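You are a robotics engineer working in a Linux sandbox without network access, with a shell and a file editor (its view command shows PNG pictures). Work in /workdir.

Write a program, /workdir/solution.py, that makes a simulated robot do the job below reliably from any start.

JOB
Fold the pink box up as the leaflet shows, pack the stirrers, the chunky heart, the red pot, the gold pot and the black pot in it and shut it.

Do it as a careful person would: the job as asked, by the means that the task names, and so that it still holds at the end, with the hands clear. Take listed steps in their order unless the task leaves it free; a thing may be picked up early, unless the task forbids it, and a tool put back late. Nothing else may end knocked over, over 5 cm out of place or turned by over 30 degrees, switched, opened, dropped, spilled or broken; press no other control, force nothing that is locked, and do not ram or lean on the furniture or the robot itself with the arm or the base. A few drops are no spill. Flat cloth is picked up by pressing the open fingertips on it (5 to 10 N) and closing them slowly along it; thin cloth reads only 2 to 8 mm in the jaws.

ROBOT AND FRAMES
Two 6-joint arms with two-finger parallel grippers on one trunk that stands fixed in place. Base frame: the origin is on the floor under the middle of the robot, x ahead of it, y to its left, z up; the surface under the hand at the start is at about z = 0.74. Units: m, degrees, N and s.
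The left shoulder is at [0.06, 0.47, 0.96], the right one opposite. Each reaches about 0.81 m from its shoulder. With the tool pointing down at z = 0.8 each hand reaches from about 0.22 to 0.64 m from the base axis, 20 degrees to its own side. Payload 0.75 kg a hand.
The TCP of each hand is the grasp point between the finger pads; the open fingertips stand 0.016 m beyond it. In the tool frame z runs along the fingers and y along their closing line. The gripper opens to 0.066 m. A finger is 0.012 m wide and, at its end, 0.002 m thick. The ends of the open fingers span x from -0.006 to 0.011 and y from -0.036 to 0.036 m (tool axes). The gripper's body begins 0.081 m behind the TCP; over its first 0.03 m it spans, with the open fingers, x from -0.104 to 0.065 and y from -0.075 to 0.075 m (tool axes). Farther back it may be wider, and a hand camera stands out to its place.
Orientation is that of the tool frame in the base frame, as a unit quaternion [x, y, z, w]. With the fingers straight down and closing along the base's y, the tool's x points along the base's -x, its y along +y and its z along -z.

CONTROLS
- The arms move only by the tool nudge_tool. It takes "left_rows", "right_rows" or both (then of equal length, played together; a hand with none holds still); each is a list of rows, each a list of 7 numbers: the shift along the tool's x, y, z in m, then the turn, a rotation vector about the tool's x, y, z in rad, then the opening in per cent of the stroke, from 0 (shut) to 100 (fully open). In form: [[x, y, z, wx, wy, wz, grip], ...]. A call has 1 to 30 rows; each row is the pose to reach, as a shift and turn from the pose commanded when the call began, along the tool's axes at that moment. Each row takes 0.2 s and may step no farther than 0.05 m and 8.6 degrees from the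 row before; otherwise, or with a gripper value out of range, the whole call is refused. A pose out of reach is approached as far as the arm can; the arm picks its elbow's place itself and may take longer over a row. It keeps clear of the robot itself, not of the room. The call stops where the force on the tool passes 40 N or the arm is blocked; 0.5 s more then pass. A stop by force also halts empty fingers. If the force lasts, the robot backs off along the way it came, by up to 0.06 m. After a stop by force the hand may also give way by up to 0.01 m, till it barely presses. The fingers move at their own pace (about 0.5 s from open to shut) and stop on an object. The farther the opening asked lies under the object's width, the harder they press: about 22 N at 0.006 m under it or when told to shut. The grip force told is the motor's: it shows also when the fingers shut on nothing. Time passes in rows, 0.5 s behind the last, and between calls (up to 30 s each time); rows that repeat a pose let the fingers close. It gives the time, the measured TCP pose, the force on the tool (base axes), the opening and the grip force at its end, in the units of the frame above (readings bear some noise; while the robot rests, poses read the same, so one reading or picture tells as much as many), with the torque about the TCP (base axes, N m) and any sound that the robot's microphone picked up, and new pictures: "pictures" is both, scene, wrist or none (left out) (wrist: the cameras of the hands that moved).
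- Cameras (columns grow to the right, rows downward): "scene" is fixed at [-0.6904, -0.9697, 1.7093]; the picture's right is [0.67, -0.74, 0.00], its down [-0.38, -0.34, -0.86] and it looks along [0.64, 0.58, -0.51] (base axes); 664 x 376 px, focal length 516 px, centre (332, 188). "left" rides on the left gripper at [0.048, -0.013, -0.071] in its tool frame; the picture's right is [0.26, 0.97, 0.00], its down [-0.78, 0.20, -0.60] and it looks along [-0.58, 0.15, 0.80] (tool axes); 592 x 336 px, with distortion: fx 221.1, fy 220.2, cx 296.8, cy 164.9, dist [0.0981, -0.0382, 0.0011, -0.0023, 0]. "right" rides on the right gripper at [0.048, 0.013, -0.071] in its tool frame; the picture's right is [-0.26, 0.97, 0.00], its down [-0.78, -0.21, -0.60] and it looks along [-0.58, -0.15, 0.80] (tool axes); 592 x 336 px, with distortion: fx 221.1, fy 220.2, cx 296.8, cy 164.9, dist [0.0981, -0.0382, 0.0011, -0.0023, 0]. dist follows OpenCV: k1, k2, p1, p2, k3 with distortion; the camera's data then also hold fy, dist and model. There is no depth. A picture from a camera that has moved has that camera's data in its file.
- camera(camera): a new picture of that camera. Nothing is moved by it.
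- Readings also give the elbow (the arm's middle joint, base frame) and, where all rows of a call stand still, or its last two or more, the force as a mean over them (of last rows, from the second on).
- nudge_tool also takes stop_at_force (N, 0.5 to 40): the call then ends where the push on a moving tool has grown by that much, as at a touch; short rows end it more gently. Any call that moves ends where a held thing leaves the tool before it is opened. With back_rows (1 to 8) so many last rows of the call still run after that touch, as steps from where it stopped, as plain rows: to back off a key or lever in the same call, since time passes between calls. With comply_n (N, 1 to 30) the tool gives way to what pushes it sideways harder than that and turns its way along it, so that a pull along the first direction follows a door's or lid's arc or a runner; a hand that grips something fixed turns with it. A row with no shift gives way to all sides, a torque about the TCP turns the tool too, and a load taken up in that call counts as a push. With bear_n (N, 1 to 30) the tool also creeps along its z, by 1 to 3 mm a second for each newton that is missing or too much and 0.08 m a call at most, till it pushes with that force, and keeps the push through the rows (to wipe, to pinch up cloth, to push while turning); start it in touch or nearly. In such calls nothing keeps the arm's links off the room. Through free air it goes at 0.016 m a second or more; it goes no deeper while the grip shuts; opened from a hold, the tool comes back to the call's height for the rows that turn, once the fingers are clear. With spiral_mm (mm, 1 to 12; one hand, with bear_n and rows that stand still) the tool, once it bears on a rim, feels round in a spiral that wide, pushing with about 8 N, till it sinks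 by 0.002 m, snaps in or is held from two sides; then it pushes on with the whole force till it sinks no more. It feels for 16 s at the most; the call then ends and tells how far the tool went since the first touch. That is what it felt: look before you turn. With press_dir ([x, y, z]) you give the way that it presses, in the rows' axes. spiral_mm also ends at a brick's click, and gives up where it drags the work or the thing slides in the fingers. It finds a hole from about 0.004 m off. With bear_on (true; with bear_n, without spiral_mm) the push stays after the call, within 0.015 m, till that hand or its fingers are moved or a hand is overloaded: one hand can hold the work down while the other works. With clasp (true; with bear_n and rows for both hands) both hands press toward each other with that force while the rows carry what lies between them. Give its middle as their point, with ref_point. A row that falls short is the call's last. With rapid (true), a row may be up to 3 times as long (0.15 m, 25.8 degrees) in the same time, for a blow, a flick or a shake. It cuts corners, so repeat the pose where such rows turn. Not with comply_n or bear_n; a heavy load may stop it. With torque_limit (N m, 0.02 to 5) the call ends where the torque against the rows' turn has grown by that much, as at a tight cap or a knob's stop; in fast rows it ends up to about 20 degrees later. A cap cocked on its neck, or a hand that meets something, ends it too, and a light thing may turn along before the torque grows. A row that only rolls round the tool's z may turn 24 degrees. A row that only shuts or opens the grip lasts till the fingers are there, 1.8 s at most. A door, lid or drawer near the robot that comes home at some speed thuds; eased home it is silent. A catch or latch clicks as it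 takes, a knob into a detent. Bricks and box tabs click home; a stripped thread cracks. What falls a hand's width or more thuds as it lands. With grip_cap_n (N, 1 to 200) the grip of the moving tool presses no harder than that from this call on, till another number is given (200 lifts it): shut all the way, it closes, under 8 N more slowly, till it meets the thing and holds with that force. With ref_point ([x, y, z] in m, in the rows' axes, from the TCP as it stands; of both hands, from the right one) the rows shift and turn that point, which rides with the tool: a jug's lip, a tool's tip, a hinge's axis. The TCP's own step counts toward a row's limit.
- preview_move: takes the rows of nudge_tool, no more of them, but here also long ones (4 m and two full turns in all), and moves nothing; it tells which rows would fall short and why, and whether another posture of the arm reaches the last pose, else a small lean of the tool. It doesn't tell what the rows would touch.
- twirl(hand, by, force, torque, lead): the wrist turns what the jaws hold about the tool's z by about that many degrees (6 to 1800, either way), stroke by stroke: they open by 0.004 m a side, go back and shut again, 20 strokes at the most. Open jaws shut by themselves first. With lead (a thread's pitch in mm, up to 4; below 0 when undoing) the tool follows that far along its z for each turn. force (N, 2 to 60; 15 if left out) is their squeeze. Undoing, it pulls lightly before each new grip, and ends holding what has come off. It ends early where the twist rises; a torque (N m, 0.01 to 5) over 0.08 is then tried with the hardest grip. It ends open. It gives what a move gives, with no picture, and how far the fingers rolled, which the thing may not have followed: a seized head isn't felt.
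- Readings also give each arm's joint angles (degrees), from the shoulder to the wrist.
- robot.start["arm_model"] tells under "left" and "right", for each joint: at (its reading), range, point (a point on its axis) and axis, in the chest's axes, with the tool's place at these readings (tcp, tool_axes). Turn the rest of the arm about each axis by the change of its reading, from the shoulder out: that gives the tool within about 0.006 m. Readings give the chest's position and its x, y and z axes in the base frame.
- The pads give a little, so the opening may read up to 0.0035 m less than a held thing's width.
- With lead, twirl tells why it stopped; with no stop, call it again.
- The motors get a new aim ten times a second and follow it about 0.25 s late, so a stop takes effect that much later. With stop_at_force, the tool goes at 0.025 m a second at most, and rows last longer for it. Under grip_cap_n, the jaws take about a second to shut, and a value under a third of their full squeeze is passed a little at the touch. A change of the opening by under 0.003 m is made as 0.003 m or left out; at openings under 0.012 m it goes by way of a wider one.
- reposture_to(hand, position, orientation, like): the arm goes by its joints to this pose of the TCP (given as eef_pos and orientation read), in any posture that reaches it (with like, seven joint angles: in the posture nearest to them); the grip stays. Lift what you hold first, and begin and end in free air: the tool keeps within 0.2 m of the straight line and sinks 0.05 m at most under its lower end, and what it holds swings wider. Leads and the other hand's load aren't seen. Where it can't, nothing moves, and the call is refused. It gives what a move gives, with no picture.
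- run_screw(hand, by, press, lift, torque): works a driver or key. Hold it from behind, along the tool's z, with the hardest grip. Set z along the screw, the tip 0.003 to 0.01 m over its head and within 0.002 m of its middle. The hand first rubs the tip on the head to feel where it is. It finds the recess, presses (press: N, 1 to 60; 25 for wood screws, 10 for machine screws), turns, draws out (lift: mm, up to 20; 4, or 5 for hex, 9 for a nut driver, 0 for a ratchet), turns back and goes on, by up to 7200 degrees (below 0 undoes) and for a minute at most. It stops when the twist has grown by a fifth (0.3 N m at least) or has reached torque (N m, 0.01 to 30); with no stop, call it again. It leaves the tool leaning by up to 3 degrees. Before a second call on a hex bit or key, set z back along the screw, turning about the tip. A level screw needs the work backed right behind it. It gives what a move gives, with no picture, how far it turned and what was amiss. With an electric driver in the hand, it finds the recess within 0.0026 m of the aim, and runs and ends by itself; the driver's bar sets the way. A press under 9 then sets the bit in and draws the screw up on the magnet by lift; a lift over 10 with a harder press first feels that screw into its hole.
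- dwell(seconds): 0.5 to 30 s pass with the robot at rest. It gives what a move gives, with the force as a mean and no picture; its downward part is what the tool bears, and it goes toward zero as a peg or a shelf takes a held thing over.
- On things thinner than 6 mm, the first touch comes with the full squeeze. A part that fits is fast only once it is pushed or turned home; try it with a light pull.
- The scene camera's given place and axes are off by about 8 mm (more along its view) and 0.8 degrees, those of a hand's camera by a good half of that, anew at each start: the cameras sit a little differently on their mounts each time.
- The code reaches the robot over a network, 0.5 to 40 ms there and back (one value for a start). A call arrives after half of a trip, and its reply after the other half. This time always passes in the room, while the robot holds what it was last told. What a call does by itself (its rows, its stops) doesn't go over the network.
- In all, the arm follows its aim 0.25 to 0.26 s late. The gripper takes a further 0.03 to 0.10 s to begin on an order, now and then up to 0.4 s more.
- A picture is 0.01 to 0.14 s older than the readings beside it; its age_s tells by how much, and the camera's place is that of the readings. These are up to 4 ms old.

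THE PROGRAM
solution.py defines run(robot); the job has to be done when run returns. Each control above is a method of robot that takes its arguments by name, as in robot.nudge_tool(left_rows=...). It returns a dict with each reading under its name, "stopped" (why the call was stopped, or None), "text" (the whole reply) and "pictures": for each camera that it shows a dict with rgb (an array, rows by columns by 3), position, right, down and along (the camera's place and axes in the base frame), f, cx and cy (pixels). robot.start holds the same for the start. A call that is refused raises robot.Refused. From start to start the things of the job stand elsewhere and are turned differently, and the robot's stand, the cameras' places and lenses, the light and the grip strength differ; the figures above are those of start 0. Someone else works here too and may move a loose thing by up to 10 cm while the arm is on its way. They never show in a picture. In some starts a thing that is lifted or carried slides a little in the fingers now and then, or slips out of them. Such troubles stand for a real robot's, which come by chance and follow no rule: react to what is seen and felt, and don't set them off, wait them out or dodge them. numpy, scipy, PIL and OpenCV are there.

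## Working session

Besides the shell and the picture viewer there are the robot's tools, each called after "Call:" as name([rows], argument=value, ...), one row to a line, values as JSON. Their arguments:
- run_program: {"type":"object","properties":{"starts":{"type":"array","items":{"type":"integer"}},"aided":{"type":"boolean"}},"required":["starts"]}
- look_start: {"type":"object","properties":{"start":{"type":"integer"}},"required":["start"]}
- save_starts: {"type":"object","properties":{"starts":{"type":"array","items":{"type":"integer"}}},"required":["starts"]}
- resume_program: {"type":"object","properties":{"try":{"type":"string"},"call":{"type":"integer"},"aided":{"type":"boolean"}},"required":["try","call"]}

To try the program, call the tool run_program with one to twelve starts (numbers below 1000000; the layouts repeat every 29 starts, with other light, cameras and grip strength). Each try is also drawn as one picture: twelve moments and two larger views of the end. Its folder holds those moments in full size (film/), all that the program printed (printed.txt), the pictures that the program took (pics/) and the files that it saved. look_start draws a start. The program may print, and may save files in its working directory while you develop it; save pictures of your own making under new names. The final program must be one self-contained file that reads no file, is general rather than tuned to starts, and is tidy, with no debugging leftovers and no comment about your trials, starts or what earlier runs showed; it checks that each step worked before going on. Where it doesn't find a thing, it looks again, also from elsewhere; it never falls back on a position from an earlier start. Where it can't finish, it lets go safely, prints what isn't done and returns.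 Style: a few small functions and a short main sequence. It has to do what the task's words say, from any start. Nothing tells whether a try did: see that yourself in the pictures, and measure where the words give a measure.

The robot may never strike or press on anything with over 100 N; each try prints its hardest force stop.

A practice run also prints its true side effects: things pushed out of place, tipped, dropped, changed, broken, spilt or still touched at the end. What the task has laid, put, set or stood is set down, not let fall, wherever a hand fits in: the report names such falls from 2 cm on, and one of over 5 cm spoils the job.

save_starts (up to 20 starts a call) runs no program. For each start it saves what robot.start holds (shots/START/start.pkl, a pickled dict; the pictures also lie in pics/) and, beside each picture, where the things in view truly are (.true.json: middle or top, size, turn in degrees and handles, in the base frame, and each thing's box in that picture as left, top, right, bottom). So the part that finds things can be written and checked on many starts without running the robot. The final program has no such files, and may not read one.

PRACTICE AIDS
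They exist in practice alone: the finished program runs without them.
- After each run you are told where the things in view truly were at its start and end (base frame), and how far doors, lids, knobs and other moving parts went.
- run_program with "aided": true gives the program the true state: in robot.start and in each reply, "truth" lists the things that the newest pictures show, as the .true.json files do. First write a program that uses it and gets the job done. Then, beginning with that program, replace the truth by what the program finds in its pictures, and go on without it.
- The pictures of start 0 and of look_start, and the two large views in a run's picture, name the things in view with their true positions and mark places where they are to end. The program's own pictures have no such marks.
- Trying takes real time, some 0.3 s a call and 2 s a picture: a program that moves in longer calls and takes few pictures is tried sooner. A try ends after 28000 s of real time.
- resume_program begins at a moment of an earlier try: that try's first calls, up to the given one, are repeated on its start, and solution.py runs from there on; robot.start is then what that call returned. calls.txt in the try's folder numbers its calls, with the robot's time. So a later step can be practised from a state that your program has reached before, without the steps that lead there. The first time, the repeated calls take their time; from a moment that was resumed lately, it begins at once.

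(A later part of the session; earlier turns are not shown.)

```bash
cd /workdir && cat v2/model.py v2/hands.py v2/track.py
```

```text
# ---------------------------------------------------------------- the box's shape
CARD = 0.0026
SIDE = {1: "right", -1: "left"}
END = {1: "back", -1: "front"}

def mirrored(half):
    return half + [(-x, y) for x, y in half[::-1]]

def design():
    """Each panel's parent and its outline in the flat blank (mm); the outline's last and first corner lie on the crease."""
    panels = {"base": (None, mirrored([(96.5, -86.5), (96.5, 86.5)])),
              "front wall": ("base", mirrored([(97.5, -86.5), (97.5, -137.5)])),
              "wall top": ("front wall", mirrored([(95.5, -137.5), (95.5, -144.4)])),
              "inner wall": ("wall top", mirrored([(93.6, -144.4), (91.6, -193.8), (70, -193.8), (66, -196.7), (38, -196.7), (34, -193.8)])),
              "back wall": ("base", mirrored([(96.3, 86.5), (96.3, 137.7)])),
              "lid": ("back wall", mirrored([(92.4, 137.7), (92.4, 300.5)])),
              "lid flap": ("lid", mirrored([(87.7, 300.5), (75.6, 344.1)]))}
    for s, side in SIDE.items():
        wing = [(92.4, 141.7), (111.2, 153), (124.4, 170.3), (135.2, 191.5), (135.2, 278), (92.4, 294.8)]
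        panels[f"{side} lid wing"] = ("lid", [(s * x, y) for x, y in wing])
        panels[f"{side} side"] = ("base", [(s * x, y) for x, y in [(96.5, -83.2), (147.7, -83.2), (147.7, 83.2), (96.5, 83.2)]])
        for t, end in END.items():
            ear = [(100, 83.2), (100, 142.7), (135.7, 142.7), (145.8, 122.8), (145.8, 83.2)]
            panels[f"{side} {end} ear"] = (f"{side} side", [(s * x, t * y) for x, y in ear])
    return panels

class Panel:
    """A panel of the blank, with its crease and points along its edges."""

    def __init__(self, name, parent, outline):
        self.name, self.parent = name, parent
        self.outline = np.c_[outline, np.zeros(len(outline))] / 1000
        a, b = self.outline[0], self.outline[-1]
        middle = self.outline.mean(0)
        self.pivot = (a + b) / 2 + Z * CARD / 2
        self.outward = unit(np.cross(Z, b - a))
        self.outward *= np.sign(self.outward @ (middle - a))
        self.width = ((self.outline - a) @ self.outward).max()
        self.points, self.along = along_lines(zip(self.outline, np.roll(self.outline, -1, 0)), 0.004)
        self.normals = np.cross(self.along, Z)
        self.normals *= np.sign(((self.points - middle) * self.normals).sum(1))[:, None]

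    def fold(self, degrees):
        R = rotmat(np.radians(degrees) * np.cross(self.outward, Z))
        return pose(R, self.pivot - R @ self.pivot)

def along_lines(lines, spacing):
    """Points spread over line segments, with the segments' directions."""
    pts, dirs = [], []
    for a, b in lines:
        n = int(np.linalg.norm(b - a) / spacing) - 1
        pts += [a + (b - a) * (i + 1) / (n + 1) for i in range(n)]
        dirs += [unit(b - a)] * n
    return np.array(pts), np.array(dirs)

X, Y, Z = np.eye(3)
PANELS = {name: Panel(name, *entry) for name, entry in design().items()}

def cell_of(pts):
    """The index of points of the flat blank in its map."""
    return np.clip(pts[:, 1] * 2000 + 420, 0, 1139).astype(int), np.clip(pts[:, 0] * 2000 + 320, 0, 639).astype(int)

def blank_map():
    labels = np.full((1140, 640), -1, np.int16)
    for i, panel in enumerate(PANELS.values()):
        cv2.fillPoly(labels, [np.column_stack(cell_of(panel.outline)[::-1]).astype(np.int32)], i)
    return labels

BLANK = blank_map()
OWNER = np.concatenate([[i] * len(p.points) for i, p in enumerate(PANELS.values())])
POINTS, ALONG, NORMALS = (np.vstack([getattr(p, part) for p in PANELS.values()]) for part in ("points", "along", "normals"))
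CUT = BLANK[cell_of(POINTS + 0.0015 * NORMALS)] < 0

def frames(angles):
    """Where each panel lies in the box's frame for the given angles of the creases."""
    found = {None: np.eye(4)}
    for name, panel in PANELS.items():
        found[name] = found[panel.parent] @ panel.fold(angles[name]) if angles.get(name) else found[panel.parent]
    return np.array(list(found.values())[1:])

def turned(Ts, vectors):
    return np.einsum("nij,nj->ni", Ts[:, :3, :3], vectors)

def placed(Ts, pts):
    return turned(Ts, pts) + Ts[:, :3, 3]

def first_hit(Ts, eye, targets):
    """How far along the rays from the eye, as a share of the way to each target, the box is met."""
    nearest = np.full(len(targets), np.inf)
    for i, T in enumerate(Ts):
        start, rays = (eye - T[:3, 3]) @ T[:3, :3], (targets - eye) @ T[:3, :3]
        share = (np.clip(start[2], 0, CARD) - start[2]) / (rays[:, 2] + 1e-12)
        hit = (share > 0) & (BLANK[cell_of(start + share[:, None] * rays)] == i)
        nearest[hit] = np.minimum(nearest[hit], share[hit])
    return nearest

def visible_edges(Ts, eye, pixel):
    """The edges at which pink borders on a cut face or on the background, seen from the eye; `pixel` is a pixel's angle.

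    Gives their panels, their points in the blank and, in the box's frame, the way from the pink side across them."""
    owner = np.tile(OWNER, 2)
    upper = np.repeat([1.0, -1.0], len(OWNER))
    flat_pts = np.tile(POINTS, (2, 1)) + (upper[:, None] > 0) * CARD * Z
    pts, along, normal = placed(Ts[owner], flat_pts), turned(Ts[owner], np.tile(ALONG, (2, 1))), turned(Ts[owner], np.tile(NORMALS, (2, 1)))
    face, sight = Ts[owner, :3, 2] * upper[:, None], pts - eye
    reach = np.linalg.norm(sight, axis=1)
    across = np.cross(sight, along)
    across /= np.linalg.norm(across, axis=1, keepdims=True) + 1e-12
    on_cut = np.tile(CUT, 2) & ((sight * normal).sum(1) < 0) & (CARD * np.abs((across * face).sum(1)) > pixel * reach)
    across *= np.sign((across * np.where(on_cut[:, None], -face, normal)).sum(1))[:, None]
    step = across * (pixel * reach)[:, None]
    pink, close, beyond = (first_hit(Ts, eye, pts + k * step) for k in (-3, 0.6, 4))
    outline = ((sight * face).sum(1) < 0) & np.isinf(close) & np.isinf(beyond)
    ok = np.isfinite(pink) & (outline | on_cut & (close > 1 - 0.004 / reach))
    return owner[ok], flat_pts[ok], along[ok], across[ok], on_cut[ok]

# ---------------------------------------------------------------- hand poses
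def hand_at(frame, tip, pointing, closing, offset=0.0):
    """The tool pose that puts a fingertip, `offset` along the closing line from the middle, on a point of the frame."""
    z = unit(pointing)
    y = unit(closing - z * np.dot(closing, z))
    R = np.column_stack([np.cross(y, z), y, z])
    return frame @ pose(R, np.asarray(tip, float) - R @ (TIP + [0, offset, 0]))

def slant(toward, degrees):
    """Down, leaning so that the tip goes toward a level direction."""
    a = np.radians(degrees)
    return np.sin(a) * unit([toward[0], toward[1], 0]) + [0, 0, -np.cos(a)]

def raised(T, height):
    return pose(T[:3, :3], T[:3, 3] + [0, 0, height])

def tip_of(arm, frame, offset=0.0):
    return apply(inv(frame) @ arm.tool(), TIP + [0, offset, 0])

def shifted(T, shift):
    return pose(T[:3, :3], T[:3, 3] + shift)

def within_reach(arm, T):
    """The pose, drawn back toward the shoulder till the arm reaches it with ease."""
    for _ in range(40):
        if arm.reaches(T) and arm.motors(T)[2] > 0.5:
            break
        T = shifted(T, 0.01 * unit((shoulder(arm.hand) - T[:3, 3]) * [1, 1, 0]))
    return T

# ---------------------------------------------------------------- finding the box in pictures
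FINGER = np.array([(-1, 0, 16), (9, 0, 16), (9, 2, 16), (-1, 2, 16), (18, 20, -24), (-25, 0, -50), (26, 0, -50), (28, 36, -50), (-25, 36, -50)]) / 1000
CAMERA_SPREAD = np.array([0.008, 0.008, 0.008, 0.002, 0.002, 0.002])

class View:
    """A picture, with the arm's joints and opening if a hand took it."""

    def __init__(self, pic, arm=None):
        self.pic, self.arm, self.told = pic, arm, cam_pose(pic)
        r, g, b = np.moveaxis(pic["rgb"].astype(np.float32), 2, 0)
        self.pink, self.value = np.minimum(r - g, 1.5 * (r + b - 2 * g)), np.maximum(r, np.maximum(g, b))
        self.open = np.ones(r.shape, np.uint8)
        if arm is not None:
            self.q = arm.q
            for side in (1, -1):
                corners = (FINGER + Y * arm.gap / 2) * [1, side, 1]
                hull = np.vstack([np.linspace(a, b, 6) for a in corners for b in corners])
                cv2.fillConvexPoly(self.open, cv2.convexHull(self.pixels(arm.mount @ twist(arm.error[9:]), hull).astype(np.int32)), 0)
        self.open = cv2.erode(self.open, np.ones((7, 7), np.uint8), borderValue=0).astype(np.float32)

    def camera(self, error=None):
        if self.arm is None:
            return self.told
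        error = self.arm.error if error is None else error
        return self.arm.correction(self.q, error) @ self.told @ twist(error[9:])

    def pixels(self, T, pts):
        return project(self.pic, apply(inv(T), pts))

    def shows(self, T, pts):
        local = apply(inv(T), pts)
        ahead = (local[..., 2] > 0.03) & (np.hypot(local[..., 0], local[..., 1]) < 1.5 * local[..., 2])
        return ahead & (sample(self.open, project(self.pic, local)) > 0.5)

def sample(image, xy):
    rows = np.clip(xy, -9, 9999).astype(np.float32).reshape(-1, xy.shape[-2], 2)
    return cv2.remap(image, rows, None, cv2.INTER_LINEAR, borderMode=cv2.BORDER_REPLICATE).reshape(xy.shape[:-1])

def cross_lines(view, T, pts, along, across, reach):
    """Pixel lines across projected edges, their directions and the offsets of their samples."""
    uv = view.pixels(T, pts)
    tangent = view.pixels(T, pts + along * 1e-3) - uv
    normal = tangent[:, ::-1] * [-1, 1] / (np.linalg.norm(tangent, axis=1, keepdims=True) + 1e-9)
    normal *= np.sign(((view.pixels(T, pts + across * 1e-3) - uv) * normal).sum(1))[:, None]
    steps = np.arange(-reach - 4, reach + 4.01, 0.5)
    return uv[:, None] + steps[:, None] * normal[:, None], normal, steps

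def peaks(strength, weight, xy):
    """The peak on each line that weighs most, to a fraction of a pixel, and whether there is one."""
    score = weight * ((strength >= np.roll(strength, 1, 1)) & (strength > np.roll(strength, -1, 1)))
    i, k = score.argmax(1).clip(1, strength.shape[1] - 2), np.arange(len(xy))
    a, b, c = strength[k, i - 1], strength[k, i], strength[k, i + 1]
    shift = np.clip(0.5 * (a - c) / np.minimum(a - 2 * b + c, -1e-6), -1, 1)
    return xy[k, i] + shift[:, None] * (xy[k, i + 1] - xy[k, i]), score[k, i] > 0

class Match:
    """The box's edges as they are found within `reach` pixels of where a camera at T in its frame expects them."""

    def __init__(self, view, T, angles, reach):
        Ts = frames(angles)
        owner, flat_pts, along, across, _ = visible_edges(Ts, T[:3, 3], 1 / view.pic["f"])
        pts = placed(Ts[owner], flat_pts)
        cells = np.c_[view.pixels(T, pts) // 3, flat_pts[:, 2]]
        keep = np.intersect1d(np.unique(cells, axis=0, return_index=True)[1], np.flatnonzero(view.shows(T, pts)))
        if len(keep) == 0:
            keep = [0]
        xy, normal, steps = cross_lines(view, T, pts[keep], along[keep], across[keep], reach)
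        pink, value = sample(view.pink, xy), sample(view.value, xy)
        fall = -ndimage.gaussian_filter1d(pink, 1.6, axis=1, order=1)
        within = np.roll(pink, 4, 1)
        allowed = (within > 0.15 * (np.roll(value, 4, 1) + 20)) & (fall > 0.045 * within) & (sample(view.open, xy) > 0.5) & (np.abs(steps) <= reach)
        weight = allowed * np.minimum(fall / np.maximum(within, 1), 0.12) / (1 + (steps / reach)**2)
        found, ok = peaks(fall, weight, xy)
        dark = (value.max(1) < 70) & (pink.max(1) < 12)
        self.view, self.expected = view, owner[keep][~dark]
        self.owner, self.pts, self.found, self.normal = owner[keep][ok], flat_pts[keep][ok], found[ok], normal[ok]

    def keep(self, chosen):
        self.owner, self.pts, self.found, self.normal = (part[chosen] for part in (self.owner, self.pts, self.found, self.normal))

    def misfit(self, T, angles):
        return ((self.view.pixels(T, placed(frames(angles)[self.owner], self.pts)) - self.found) * self.normal).sum(1)

def solve(residuals, spread, scale, start=None, rounds=5):
    """Robust least squares with a normal prior of the given spread around zero."""
    x = np.zeros(len(spread)) if start is None else np.array(start, float)
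    for _ in range(rounds):
        r = residuals(x)
        J = np.column_stack([(residuals(x + 1e-3 * s * e) - r) * 1e3 for s, e in zip(spread, np.eye(len(x)))])
        z = x / spread
        for _ in range(6):
            w = 1 / (scale**2 + (r + J @ (z - x / spread))**2) / 4
            z = np.linalg.solve(J.T @ (w[:, None] * J) + np.eye(len(x)), J.T @ (w * (J @ (x / spread) - r)))
        done, x = np.abs(z - x / spread).max() < 0.02, z * spread
        if done:
            break
    return x

def flat(x, y, yaw):
    return pose(rz(yaw), [x, y, TABLE])

def planar(T):
    return np.array([T[0, 3], T[1, 3], np.arctan2(T[1, 0], T[0, 0]) % (2 * np.pi)])

def slid(T, x):
    return T @ pose(rz(x[2]), [x[0], x[1], 0])

class Fit:
    """The box's place and creases that suit a picture best, sought from a guess.

    `frame` is the place as the arm that looked has to take it, with the errors of its calibration."""

    def __init__(self, view, place, angles, loose=(), reaches=(14, 8, 4, 2.5), slack=1.0):
        names = [name for name in PANELS if name in loose or angles.get(name)]
        spread = np.r_[0.01, 0.01, 0.06, CAMERA_SPREAD * slack, [15 if name in loose else 2 for name in names]]
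        camera, x = view.camera(), np.zeros(len(spread))
        def state(x):
            return inv(slid(place, x)) @ camera @ twist(x[3:9]), {**angles, **{name: angles.get(name, 0) + a for name, a in zip(names, x[9:])}}
        def residuals(x):
            T, now = state(x)
            return np.r_[self.match.misfit(T, now), np.repeat([min(now[name] + 1, 0) for name in names], 8)]
        for reach in reaches:
            self.match = Match(view, *state(x), reach)
            x = solve(residuals, spread, reach / 5, x, 2)
        T, self.angles = state(x)
        self.match.keep(np.abs(self.match.misfit(T, self.angles)) < 1.0)
        self.place, self.frame = slid(place, x), camera @ inv(T)
        found, expected = len(self.match.owner), len(self.match.expected)
        self.share, self.score = found / (expected + 20), 2 * found - expected - 2 * np.sum((x / spread)**2)

def surface(angles, spacing=0.017):
    """Points spread over the panels, in the box's frame."""
    xs, ys = np.meshgrid(np.arange(-0.144, 0.15, spacing), np.arange(-0.19, 0.345, spacing))
    pts = np.c_[xs.ravel(), ys.ravel(), np.full(xs.size, CARD / 2)]
    owner = BLANK[cell_of(pts)]
    return placed(frames(angles)[owner[owner >= 0]], pts[owner >= 0])

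def search(view, near, angles, span):
    """The place within `span` of a guess at which the box covers the most pink and the least of other colours."""
    is_pink = view.pink > 0.15 * (view.value + 20)
    evidence = cv2.GaussianBlur(view.open * (is_pink - 2.0 * (~is_pink & (view.value > 70))).astype(np.float32), (0, 0), 2)
    pts, camera = surface(angles).astype(np.float32), inv(view.camera())
    for step, turn, count in ((0.016, 0.1, int(span / 0.016)), (0.004, 0.02, 5)):
        shifts = step * np.mgrid[-count:count + 1, -count:count + 1, 0:1].reshape(3, -1).T
        tried = []
        for yaw in turn * np.arange(-8, 9):
            T = slid(near, [0, 0, yaw])
            local = (apply(camera @ T, pts) + (shifts @ camera[:3, :3].T)[:, None]).astype(np.float32)
            scores = (sample(evidence, project(view.pic, local)) * (local[..., 2] > 0.6 * np.hypot(local[..., 0], local[..., 1]))).mean(1)
            tried.append((scores.max(), shifted(T, shifts[scores.argmax()])))
        score, near = max(tried, key=lambda entry: entry[0])
    return near, score
```

```bash
cd /workdir && cat v2/calib.py v2/box.py v2/fold.py
```

```text
# ---------------------------------------------------------------- calibrating both arms on the flat blank
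FINGER_LINES = np.array([[(-0.8, 32.9, 16), (8.9, 32.9, 15.9)], [(-14.6, 36.5, -24), (-0.8, 32.9, 16)], [(8.9, 35.1, 16), (17.2, 51.5, -24)]]) / 1000
FINGER_POINTS, FINGER_ALONG = along_lines([*FINGER_LINES, *(FINGER_LINES * [1, -1, 1])], 0.0018)
ARM_SPREAD = np.r_[np.radians([1, 1, 1, 3, 3, 3, 1, 0.7, 0.5, 0.4, 0.4, 0.4]), [0.004] * 3]
PARK = {"left": pose(down(-45), [0.3, 0.27, 0.98]), "right": pose(down(45), [0.3, -0.3, 1.0])}
# hand, spot on the blank, the hand's yaw, pitch and roll, and the camera's distance
SIGHTS = [("right", (0, 0.0), 0, -8, 0, 0.32), ("right", (0, 0.2), -25, -12, 0, 0.25), ("right", (0.02, 0.14), 90, 10, 0, 0.25),
          ("right", (0.02, -0.02), 120, 15, 15, 0.22), ("right", (0, -0.08), 70, 0, -15, 0.2),
          ("left", (0, -0.1), -75, 0, 0, 0.3), ("left", (0, -0.1), -20, 0, -15, 0.25), ("left", (0, -0.13), -80, 0, 0, 0.18),
          ("left", (0, 0.0), -80, 30, 0, 0.27), ("left", (0.02, -0.12), -135, 5, 15, 0.24), ("right", (0.06, 0.1), 40, 25, 0, 0.2)]

class Fingers:
    """The edges of the dark open fingers in a hand's picture, which tell how its camera sits."""

    def __init__(self, view):
        self.view, self.offset = view, np.zeros(6)
        outward = FINGER_POINTS - (FINGER[:4].mean(0) + [0, 0.038, -0.03]) * np.where(FINGER_POINTS[:, 1:2] > 0, 1, [1, -1, 1])
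        for reach in (26, 16, 8, 4, 3):
            xy, normal, steps = cross_lines(view, view.arm.mount @ twist(self.offset), FINGER_POINTS, FINGER_ALONG, outward, reach)
            value = sample(view.value, xy)
            rise = ndimage.gaussian_filter1d(value, 2, axis=1, order=1)
            found, ok = peaks(rise, rise * (rise > 4) * (np.roll(value, 7, 1) < 75) * (np.abs(steps) <= reach), xy)
            self.pts, self.found, self.normal = FINGER_POINTS[ok], found[ok], normal[ok]
            self.offset = solve(self.misfit, ARM_SPREAD[9:], reach / 10, self.offset)
        self.count = np.sum(np.abs(self.misfit(self.offset)) < 0.5)

    def misfit(self, offset):
        return ((self.view.pixels(self.view.arm.mount @ twist(offset), self.pts) - self.found) * self.normal).sum(1)

def adjust(rig, place, matches, fingers):
    """Fits both arms' errors and the blank's place to all matched pictures; gives the place and the worst picture's misfit."""
    def misfits(x):
        errors = {rig.left: x[:15], rig.right: x[15:30]}
        return ([m.misfit(inv(slid(place, x[30:])) @ m.view.camera(errors[m.view.arm]), {}) for m in matches]
                + [2 * f.misfit(errors[arm][9:]) for arm, f in fingers.items()])
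    x = np.r_[rig.left.error, rig.right.error, np.zeros(3)]
    for scale in (5, 0.7):
        x = solve(lambda x: np.concatenate(misfits(x)), np.r_[ARM_SPREAD, ARM_SPREAD, 0.1, 0.1, 0.3], scale, x)
    for arm, error in zip(rig.arms, (x[:15], x[15:30])):
        arm.error = error
        arm.aim = fk(arm.hand, true_joints(arm.hand, arm.aim_q, error))
    return slid(place, x[30:]), max(np.median(np.abs(r)) for r in misfits(x)[:len(matches)])

def viewpoint(arm, target, yaw, pitch, roll, distance):
    """The pose from which the hand's camera sees a point just before its fingertips."""
    R = down(yaw, pitch, roll)
    return within_reach(arm, pose(R, target - R @ (unit([-0.36, 0, 0.93]) * distance + arm.mount[:3, 3])))

def find_blank(views):
    return max((search(view, flat(0.38, -0.08, np.pi), {}, 0.24) for view in views), key=lambda found: found[1])[0]

def sight_blank(rig, place, fingers):
    """Looks at the blank from many sides; gives its place if all pictures agree."""
    matches, worst = [], np.inf
    for hand, spot, *how in SIGHTS:
        arm, other = (rig.left, rig.right) if hand == "left" else (rig.right, rig.left)
        T = viewpoint(arm, apply(place, [*spot, 0]), *how)
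        if not arm.reaches(T):
            continue
        rig.park(other)
        rig.swing(arm, T, gap=STROKE)
        view = rig.look(arm)
        fingers[arm] = max(fingers[arm], Fingers(view), key=lambda seen: seen.count)
        fit = Fit(view, place, {}, slack=3)
        if fit.share < 0.6:
            fit = Fit(view, search(view, place, {}, 0.1)[0], {}, reaches=(24, 14, 8, 4, 2.5), slack=5)
        if fit.share > 0.6:
            matches.append(fit.match)
            place, worst = adjust(rig, place, matches, fingers)
        log("sight", hand, fingers[arm].count, round(fit.share, 2), round(worst, 2))
    enough = all(sum(m.view.arm is arm for m in matches) >= 3 for arm in rig.arms)
    return place if enough and worst < 0.7 else None

def calibrate(rig):
    pictures = rig.robot.start["pictures"]
    fingers = {arm: Fingers(View(pictures[arm.hand], arm)) for arm in rig.arms}
    for arm in rig.arms:
        arm.error[9:] = fingers[arm].offset
    views = [View(pictures["scene"]), View(pictures["right"], rig.right)]
    for _ in range(3):
        place = sight_blank(rig, find_blank(views), fingers)
        if place is not None:
            return place
        for arm in rig.arms:
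            arm.error[:9] = 0
            rig.park(arm)
        views = [rig.look("scene"), rig.look(rig.right)]
    raise Trouble("the blank is not found")

# ---------------------------------------------------------------- keeping track of the box
class Box:
    """What is known of the box: its place on the table and the angles of its creases."""

    def __init__(self, rig, place):
        self.rig, self.place, self.angles = rig, place, {}

    def fit(self, view, place, guesses):
        return max((Fit(view, place, {**self.angles, **guess}, guess) for guess in guesses or [{}]), key=lambda fit: fit.score)

    def look(self, arm, hand, *guesses):
        """Finds the box from a pose of the hand in its frame, with guesses for the creases that may have moved.

        Gives the box's frame for this arm. Where the box is not where it was, it is sought, also from higher up."""
        for height in (0, 0, 0.1, 0, 0.18, 0):
            self.rig.swing(arm, within_reach(arm, raised(self.place @ hand, height)), gap=STROKE)
            view = self.rig.look(arm)
            fit = self.fit(view, self.place, guesses)
            if fit.share < 0.65:
                fit = max(fit, self.fit(view, search(view, self.place, self.angles, 0.16)[0], guesses), key=lambda fit: fit.score)
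            moved = apart(fit.place, self.place)[0]
            note(self, view, fit, guesses)
            if fit.share > 0.5:
                self.place, self.angles = fit.place, fit.angles
                if moved < 0.025 and not height:
                    return fit.frame
        raise Trouble("the box is not found")

def above(x, y, height, closing=X, lean=0):
    """A pose from which a hand looks at the box."""
    return hand_at(np.eye(4), [x, y, height], slant(Y, lean), closing)

def either(name, angles):
    return [{name: angle} for angle in angles]

# ---------------------------------------------------------------- creasing flaps
# where the right hand stands astride a crease, and from where it looks at the flap
STANCES = {"right side": ((0.0965, 0.0), above(0.04, 0.15, 0.12)), "left side": ((-0.0965, 0.04), above(-0.04, 0.15, 0.12)),
           "right lid wing": ((0.0924, 0.22), above(0.05, 0.29, 0.12)), "left lid wing": ((-0.0924, 0.24), above(-0.03, 0.29, 0.12)),
           "lid flap": ((0, 0.3005), above(0.08, 0.28, 0.12)), "wall top": ((0, -0.1444), above(0.09, -0.08, 0.14, -Y))}
TRAY_VIEW = above(0.05, 0.1, 0.15)
FRONT_VIEW = above(0.08, -0.14, 0.15, -Y, 25)

class Straddle:
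    """The right hand astride a flap: one finger stands on the panel beside the crease, the other beyond the flap's edge."""

    def __init__(self, rig, frame, name):
        outward = PANELS[name].outward
        self.rig, self.arm, self.floor = rig, rig.right, CARD
        self.frame = frame @ pose(rz(np.arctan2(-outward[1], -outward[0])), [*STANCES[name][0], 0])
        self.side = np.sign(outward @ (Y - X))
        self.width = 0.0494 if name == "wall top" else PANELS[name].width

    def at(self, inside, lean, gap, height=0.0):
        tip = [inside, 0, self.floor + height + 0.002 * np.sin(np.radians(max(lean, 0)))]
        return hand_at(self.frame, tip, slant(X, -lean), self.side * X, self.side * gap / 2)

    def seat(self, rest, press, inside):
        """Stands the inner finger on the panel and closes the outer one on the flap's edge."""
        rig, arm, lean = self.rig, self.arm, -2.5 if rest < 4 else -1.0
        self.reach = self.width * np.cos(np.radians(rest))
        self.inside = min(inside, max(STROKE - self.reach - 0.008, (STROKE - self.reach) * 0.55))
        wide = min(STROKE, self.reach + self.inside + 0.01)
        rig.swing(arm, self.at(self.inside, lean, wide, 0.075), gap=wide)
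        rig.go(arm, self.at(self.inside, lean, wide, 0.012))
        rig.go(arm, self.at(self.inside, lean, wide), speed=0.006, push=-5 * Z)
        self.floor = tip_of(arm, self.frame, self.side * wide / 2)[2]
        rig.go(arm, *[self.at(self.inside, lean, wide)] * 2, push=-press * Z)
        gaps = np.linspace(wide, self.reach + self.inside - 0.002, 4)[1:]
        rig.go(arm, *[self.at(self.inside, lean, gap) for gap in gaps], gap=gaps, grip_cap_n=10)
        tru(rig, f"   seat floor {self.floor * 1e3:.1f} gap {arm.gap * 1e3:.1f}/{(self.reach + self.inside) * 1e3:.1f} {arm.squeeze}", True)

    def stroke(self, rest, top):
        """Rolls the hand about the standing finger, so that the other one lifts the flap's edge by friction."""
        rig, arm = self.rig, self.arm
        self.seat(rest, 25, 0.009)
        rig.go(arm, arm.aim, gap=self.reach - 0.006)
        for lean in np.arange(12, top + 1, 8):
            ease = 0.8 if np.linalg.norm(arm.force) > 31 else 1
            rig.go(arm, self.at(self.inside + 0.002, lean, arm.gap), gap=arm.gap - 0.008, speed=0.006, push=arm.push * ease, grip_cap_n=11 - 0.13 * lean)
            if arm.squeeze < 1:
                break
        if arm.squeeze > 0.5:
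            rig.call("dwell", seconds=7)
        tru(rig, f"   stroke {lean} {arm.squeeze}", True)
        self.leave(lean, min(STROKE, arm.gap + 0.018))

    def opening(self, angle, lean):
        """The gap at which the outer finger holds the flap at an angle, by its face or by its tip."""
        t, l = np.radians([angle, lean])
        rise = CARD / 2 + 0.002 * np.sin(l)
        face = self.width * np.cos(t - l) + CARD / 2 * np.sin(t - l) + self.inside * np.cos(l) - rise * np.sin(l)
        return max(face, (CARD / 2 + self.inside * np.sin(t) + rise * np.cos(t)) / np.sin(t - l) if angle > 90 else 0)

    def turn_over(self, rest, top):
        """Closes on a flap that is well up and rolls it over, then holds it till the crease has set."""
        rig, arm = self.rig, self.arm
        self.seat(rest, 20, 0.04)
        top = min(top, 70 + 2600 * self.inside)
        angles = np.r_[np.linspace(rest, min(90, top - 10), 4)[1:], np.linspace(min(90, top - 10), top, 7)[1:]]
        leans = np.interp(angles, [min(70, rest), 130], [-1, 40])
        gaps = np.array([self.opening(*state) for state in zip(angles, leans)])
        rig.go(arm, *[self.at(self.inside, *state) for state in zip(leans, gaps)], gap=gaps - 0.0015, speed=0.005, grip_cap_n=14)
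        rig.call("dwell", seconds=9)
        tru(rig, f"   over {top:.0f} {arm.squeeze}", True)
        self.leave(leans[-1], min(STROKE, self.opening(0.55 * top, 10) + 0.008))

    def leave(self, lean, gap):
        rig, arm = self.rig, self.arm
        rig.go(arm, *[self.at(self.inside, lean, arm.gap)] * 2, gap=arm.gap, push=-8 * Z)
        rig.go(arm, self.at(self.inside, 0.3 * lean, gap, 0.002), gap=[gap], speed=0.008, push=0 * Z)
        rig.go(arm, self.at(self.inside, 0, gap, 0.08))

def crease(rig, box, name, goal, top):
    """Works a crease until its flap rests at the goal angle."""
    for _ in range(10):
        frame = box.look(rig.right, STANCES[name][1], *either(name, range(0, min(top, 110), 15)))
        rest = box.angles[name]
        if rest >= goal:
            return
        hand = Straddle(rig, frame, name)
        hand.turn_over(rest, top) if rest > 32 else hand.stroke(max(rest, 0), min(top, 44))
    raise Trouble(f"the {name} does not stay folded")

def carry(rig, box, x, y, s):
    """Slides the box, squared up, to a place by one of its side walls."""
    arm, goal = rig.right, flat(x, y, np.pi)
    grip = hand_at(np.eye(4), [s * 0.0965, 0.03, 0.026], -Z, X)
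    for _ in range(4):
        frame = box.look(arm, STANCES[f"{SIDE[s]} side"][1])
        distance, turn = apart(box.place, goal)
        if distance < 0.008 and turn < 0.06:
            return frame
        rig.swing(arm, raised(frame @ grip, 0.07), gap=0.054)
        rig.go(arm, frame @ grip)
        rig.go(arm, arm.aim, gap=0.0, grip_cap_n=200)
        rig.go(arm, *[blend(frame, goal @ inv(box.place) @ frame, t) @ grip for t in (0.2, 0.4, 0.6, 0.8, 1, 1)], speed=0.015)
        box.place = flat(*planar(arm.aim @ inv(grip)))
        rig.go(arm, arm.aim, gap=0.045)
        rig.go(arm, raised(arm.aim, 0.07))
    raise Trouble("the box does not slide to its place")

def pin(rig, arm, frame, spot, toward, lean, force):
    """Holds the box down with the fingertips."""
    def at(height):
        return hand_at(frame, [*spot, height], slant(toward, lean), -Y)
    rig.swing(arm, at(0.1), gap=0)
    rig.go(arm, at(0.015))
    rig.go(arm, at(CARD), speed=0.006, push=-5 * Z)
    rig.go(arm, *[at(tip_of(arm, frame)[2])] * 2, push=-force * Z)

def unpin(rig, arm):
    rig.go(arm, raised(arm.aim, 0.003), push=0 * Z)
    rig.go(arm, raised(arm.aim, 0.1))

# ---------------------------------------------------------------- the tray
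def raise_sides(rig, box):
    """Creases both side walls, the one first at which the hand stays clear of the robot's stand."""
    first = 1 if Straddle(rig, box.place, "right side").at(0.009, 0, STROKE)[0, 3] > 0.254 else -1
    crease(rig, box, f"{SIDE[first]} side", 70, 127)
    carry(rig, box, 0.345 if first > 0 else 0.382, -0.2, first)
    crease(rig, box, f"{SIDE[-first]} side", 70, 127)
    carry(rig, box, 0.36, -0.2, -first)

def swing_ear(rig, frame, s, t, wall, rest, top=148):
    """Pinches an ear from above and swings it about its crease."""
    arm = rig.right
    def at(angle, side, wall=88.0, height=0.028):
        crease_frame = frame @ pose(rz(s * t * np.radians(angle)), [s * (0.0965 + 0.04 * np.cos(np.radians(wall))), t * 0.0832, 0])
        return hand_at(crease_frame, [0, t * 0.034, height], -Z, side * X)
    side = min((1, -1), key=lambda side: abs(arm.motors(at((rest + top) / 2, side))[5]))
    rig.swing(arm, at(rest, side, wall, 0.09), gap=0.034)
    rig.go(arm, at(rest, side, wall))
    rig.go(arm, at(rest, side), gap=0, grip_cap_n=200)
    rig.go(arm, *[at(a, side) for a in np.linspace(rest, top, 13)], speed=0.012)
    rig.call("dwell", seconds=8)
    rig.go(arm, *[at(a, side) for a in np.linspace(top, 0.6 * top, 5)[1:]])
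    rig.go(arm, at(0.6 * top, side, wall), gap=0.02)
    rig.go(arm, raised(arm.aim, 0.07))

def fold_ears(rig, box):
    for s in (-1, 1):
        wall = f"{SIDE[s]} side"
        frame = box.look(rig.right, TRAY_VIEW)
        pin(rig, rig.left, frame, (-s * 0.075, -0.183), Y, 35, 12)
        for t in (-s, s):
            name = f"{SIDE[s]} {END[t]} ear"
            for _ in range(3):
                swing_ear(rig, frame, s, t, box.angles[wall], box.angles.get(name, 0))
                box.angles[name] = 86
                frame = box.look(rig.right, TRAY_VIEW, *either(name, (0, 30, 60, 86)))
                if box.angles[name] > 76:
                    break
            else:
                raise Trouble(f"the {name} does not stay folded")
        unpin(rig, rig.left)
    rig.park(rig.left)

def lift_front(rig, frame):
    """The left hand slips a finger under the inner wall's lifted edge and pushes the front wall upright."""
    def at(y, z):
        return hand_at(frame, [0, y, z], slant(Y, 40), -Y, STROKE / 2)
    rig.go(rig.left, at(-0.215, 0.1), at(-0.215, 0.012), gap=STROKE)
    rig.go(rig.left, at(-0.208, 0.002), at(-0.188, 0.002), speed=0.004)
    tru(rig, f"   under {tip_of(rig.left, frame, STROKE / 2)}", True)
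    rig.go(rig.left, *[at(*p) for p in ((-0.178, 0.012), (-0.164, 0.025), (-0.14, 0.035), (-0.115, 0.038), (-0.1, 0.04), (-0.082, 0.04))], speed=0.003)
    rig.call("dwell", seconds=8)
    tru(rig, "   front held", True)
    rig.go(rig.left, at(-0.12, 0.04), at(-0.19, 0.06), at(-0.2, 0.13))

def raise_front(rig, box):
    for _ in range(3):
        crease(rig, box, "wall top", 9, 36)
        pin(rig, rig.right, box.place, (0, 0.03), -Y, 25, 22)
        lift_front(rig, box.look(rig.left, FRONT_VIEW))
        unpin(rig, rig.right)
        rig.park(rig.left)
        box.look(rig.right, STANCES["wall top"][1], *either("front wall", (0, 20, 40, 55)))
        if box.angles["front wall"] > 35:
            return
    raise Trouble("the front wall does not stay up")

def hold_near_wall(rig, frame):
    """The right hand sets the near side wall almost upright, as a stop for the front wall, and presses the box down by it."""
    grip = hand_at(frame @ pose(ry(np.radians(3)), [0.0965, 0, 0]), [0, 0.04, 0.022], slant(-Y, 8), -X)
    rig.swing(rig.right, raised(grip, 0.08), gap=0.054)
    rig.go(rig.right, grip)
    rig.go(rig.right, grip, gap=0, grip_cap_n=200)
    rig.press(rig.right, -15 * Z)

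def astride_front(frame, inward, height, lean, gap):
    """The left hand with its leading fingertip so many mm inside the front crease and above the table."""
    return hand_at(frame, [-0.03, inward / 1000 - 0.0865, height / 1000], slant(Y, lean), -Y, -gap / 2000)

def roll_over(rig, frame, hooked):
    """The left hand's leading finger lays the inner wall over and down while the other one backs the front wall.

    It ends pinching both walls, and tells whether they lie together."""
    arm = rig.left
    def through(*steps, push=0, speed=0.003):
        rig.go(arm, *[astride_front(frame, *step) for step in steps], gap=[step[3] / 1000 for step in steps], speed=speed, push=-push * Z)
        tru(rig, f"   roll {steps[-1][:2]} {(tip_of(arm, frame, -arm.gap / 2)[1:] * 1e3 + [86.5, 0]).round()} {arm.gap} {arm.squeeze} {arm.force}", True)
        return tip_of(arm, frame, -arm.gap / 2)[2]
    if hooked:
        rig.swing(arm, astride_front(frame, -15, 140, 38, 66), gap=STROKE)
        through((-15, 78, 38, 66), (30, 76, 38, 66), (44, 72, 34, 58), speed=0.006)
    else:
        rig.swing(arm, astride_front(frame, -92, 140, 25, 60), gap=0.06)
        through((-92, 76, 25, 60), (-70, 76, 25, 60), (-45, 84, 25, 60), (-14, 94, 25, 60), speed=0.02)
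        through((5, 94, 25, 60), (22, 88, 25, 60), (33, 76, 25, 60))
    through((35, 62, 25, 54), (34, 50, 25, 45), push=10)
    for push in (10, 16, 22):
        if through((33, 34, 22, 40), (33, 33, 22, 40), push=push) < 0.038:
            break
    through((31, 22, 14, 35), (26, 15, 8, 29), (15, 13, 0, 18), push=4)
    rig.go(arm, *[astride_front(frame, 8, 13, 0, 9)] * 3, gap=0, grip_cap_n=200, push=0 * Z)
    rig.call("dwell", seconds=4)
    tru(rig, f"   pinched {arm.gap} {tip_of(arm, frame)}", True)
    return arm.gap < 0.011

def press_tabs(rig, frame):
    """The right hand presses on the pinched double wall, and the left one eases its pinch, till both tabs click."""
    left, right = rig.arms
    def top(height):
        return hand_at(frame, [0.075, -0.082, height], slant(-Y, 15) + slant(-X, 22) + Z, X)
    rig.swing(right, top(0.1), gap=0)
    for most in (30, 33, 36):
        rig.go(left, left.aim, left.aim, gap=0, grip_cap_n=10)
        rig.go(right, top(0.062), push=0 * Z)
        rig.go(right, top(0.056), speed=0.004)
        for force in (12, 22, most):
            rig.go(right, *[top(0.055)] * 4, push=-force * Z)
            tru(rig, f"   press {force} {tip_of(right, frame)} {right.force}", True)
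        for gap in (0.009, 0.011):
            rig.go(left, *[left.aim] * 6, gap=gap)
            tru(rig, f"   loose {left.gap} {left.squeeze}", True)
        if rig.clicks >= 2:
            break
    unpin(rig, right)

def roll_inner(rig, box):
    closed = {"front wall": 90, "wall top": 92, "inner wall": 87, "left side": 90, "right side": 90}
    sprung = [{"front wall": 53, "wall top": top, "inner wall": inner, "left side": 77, "right side": 77} for top, inner in ((15, 0), (40, 12), (45, 35), (40, 65))]
    for _ in range(3):
        frame = carry(rig, box, 0.362, -0.09, 1)
        hold_near_wall(rig, frame)
        hooked = box.angles["wall top"] + box.angles.get("inner wall", 0) > 45
        pinched = roll_over(rig, box.look(rig.left, FRONT_VIEW, {"right side": 87}), hooked)
        rig.go(rig.right, rig.right.aim, gap=0.04, push=0 * Z)
        rig.go(rig.right, raised(rig.right.aim, 0.1))
        if pinched:
            press_tabs(rig, frame)
        rig.go(rig.left, rig.left.aim, gap=0.05)
        rig.park(rig.left)
        box.look(rig.right, STANCES["wall top"][1], closed, *sprung)
        if rig.clicks >= 2 and box.angles["front wall"] > 82:
            return box.angles.update(closed)
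    raise Trouble("the inner wall's tabs do not click home")

# ---------------------------------------------------------------- the lid
def crease_lid(rig, box):
    """Creases the lid's wings and flap while the lid still lies on the table."""
    crease(rig, box, "left lid wing", 87, 155)
    carry(rig, box, 0.378, -0.08, 1)
    crease(rig, box, "right lid wing", 87, 155)
    crease(rig, box, "lid flap", 50, 103)
    carry(rig, box, 0.372, -0.07, 1)

def on_lid(back, lid, along, out=0.0, flap=None):
    """The point (Y, z) on the lid or its flap, `out` beyond its middle plane, for the given angles of the creases."""
    lengths = np.array([0.0512, along] if flap is None else [0.0512, 0.1628, along])
    a = np.radians(np.cumsum([back, lid, flap][:len(lengths)]))
    return np.array([0.0865, CARD / 2]) + [lengths @ np.cos(a), lengths @ np.sin(a)] + out * np.array([np.sin(a[-1]), -np.cos(a[-1])])

def raise_back(rig, box):
    """The right hand lifts the lid by its near wing till the back wall is upright, while the left one holds the box down."""
    arm = rig.right
    frame = box.look(arm, STANCES["right lid wing"][1])
    def at(back, height=0.018):
        x = 0.0924 + height * np.cos(np.radians(box.angles["right lid wing"]))
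        return hand_at(frame, [x, *on_lid(back, 0, 0.044, -height)], slant(Y, -5 + 0.58 * back), X)
    rig.swing(arm, at(0, 0.1), gap=0.036)
    pin(rig, rig.left, frame, (-0.025, -0.015), unit([-0.4, 1, 0]), 27, 22)
    rig.go(arm, at(0))
    rig.go(arm, at(0), at(0), gap=0, grip_cap_n=14)
    rig.go(arm, *[at(back) for back in np.linspace(0, 90, 13)[1:]], speed=0.006)
    rig.call("dwell", seconds=8)
    tru(rig, "   back held", True)
    rig.go(arm, *[at(back) for back in np.linspace(90, 55, 5)[1:]], speed=0.01)
    rig.go(arm, arm.aim, gap=0.03)
    rig.go(arm, at(55, 0.08), raised(at(55, 0.1), 0.04))
    unpin(rig, rig.left)
    box.angles["back wall"] = 36
    box.look(rig.left, FRONT_VIEW, *either("back wall", (0, 20, 36, 50)))
```

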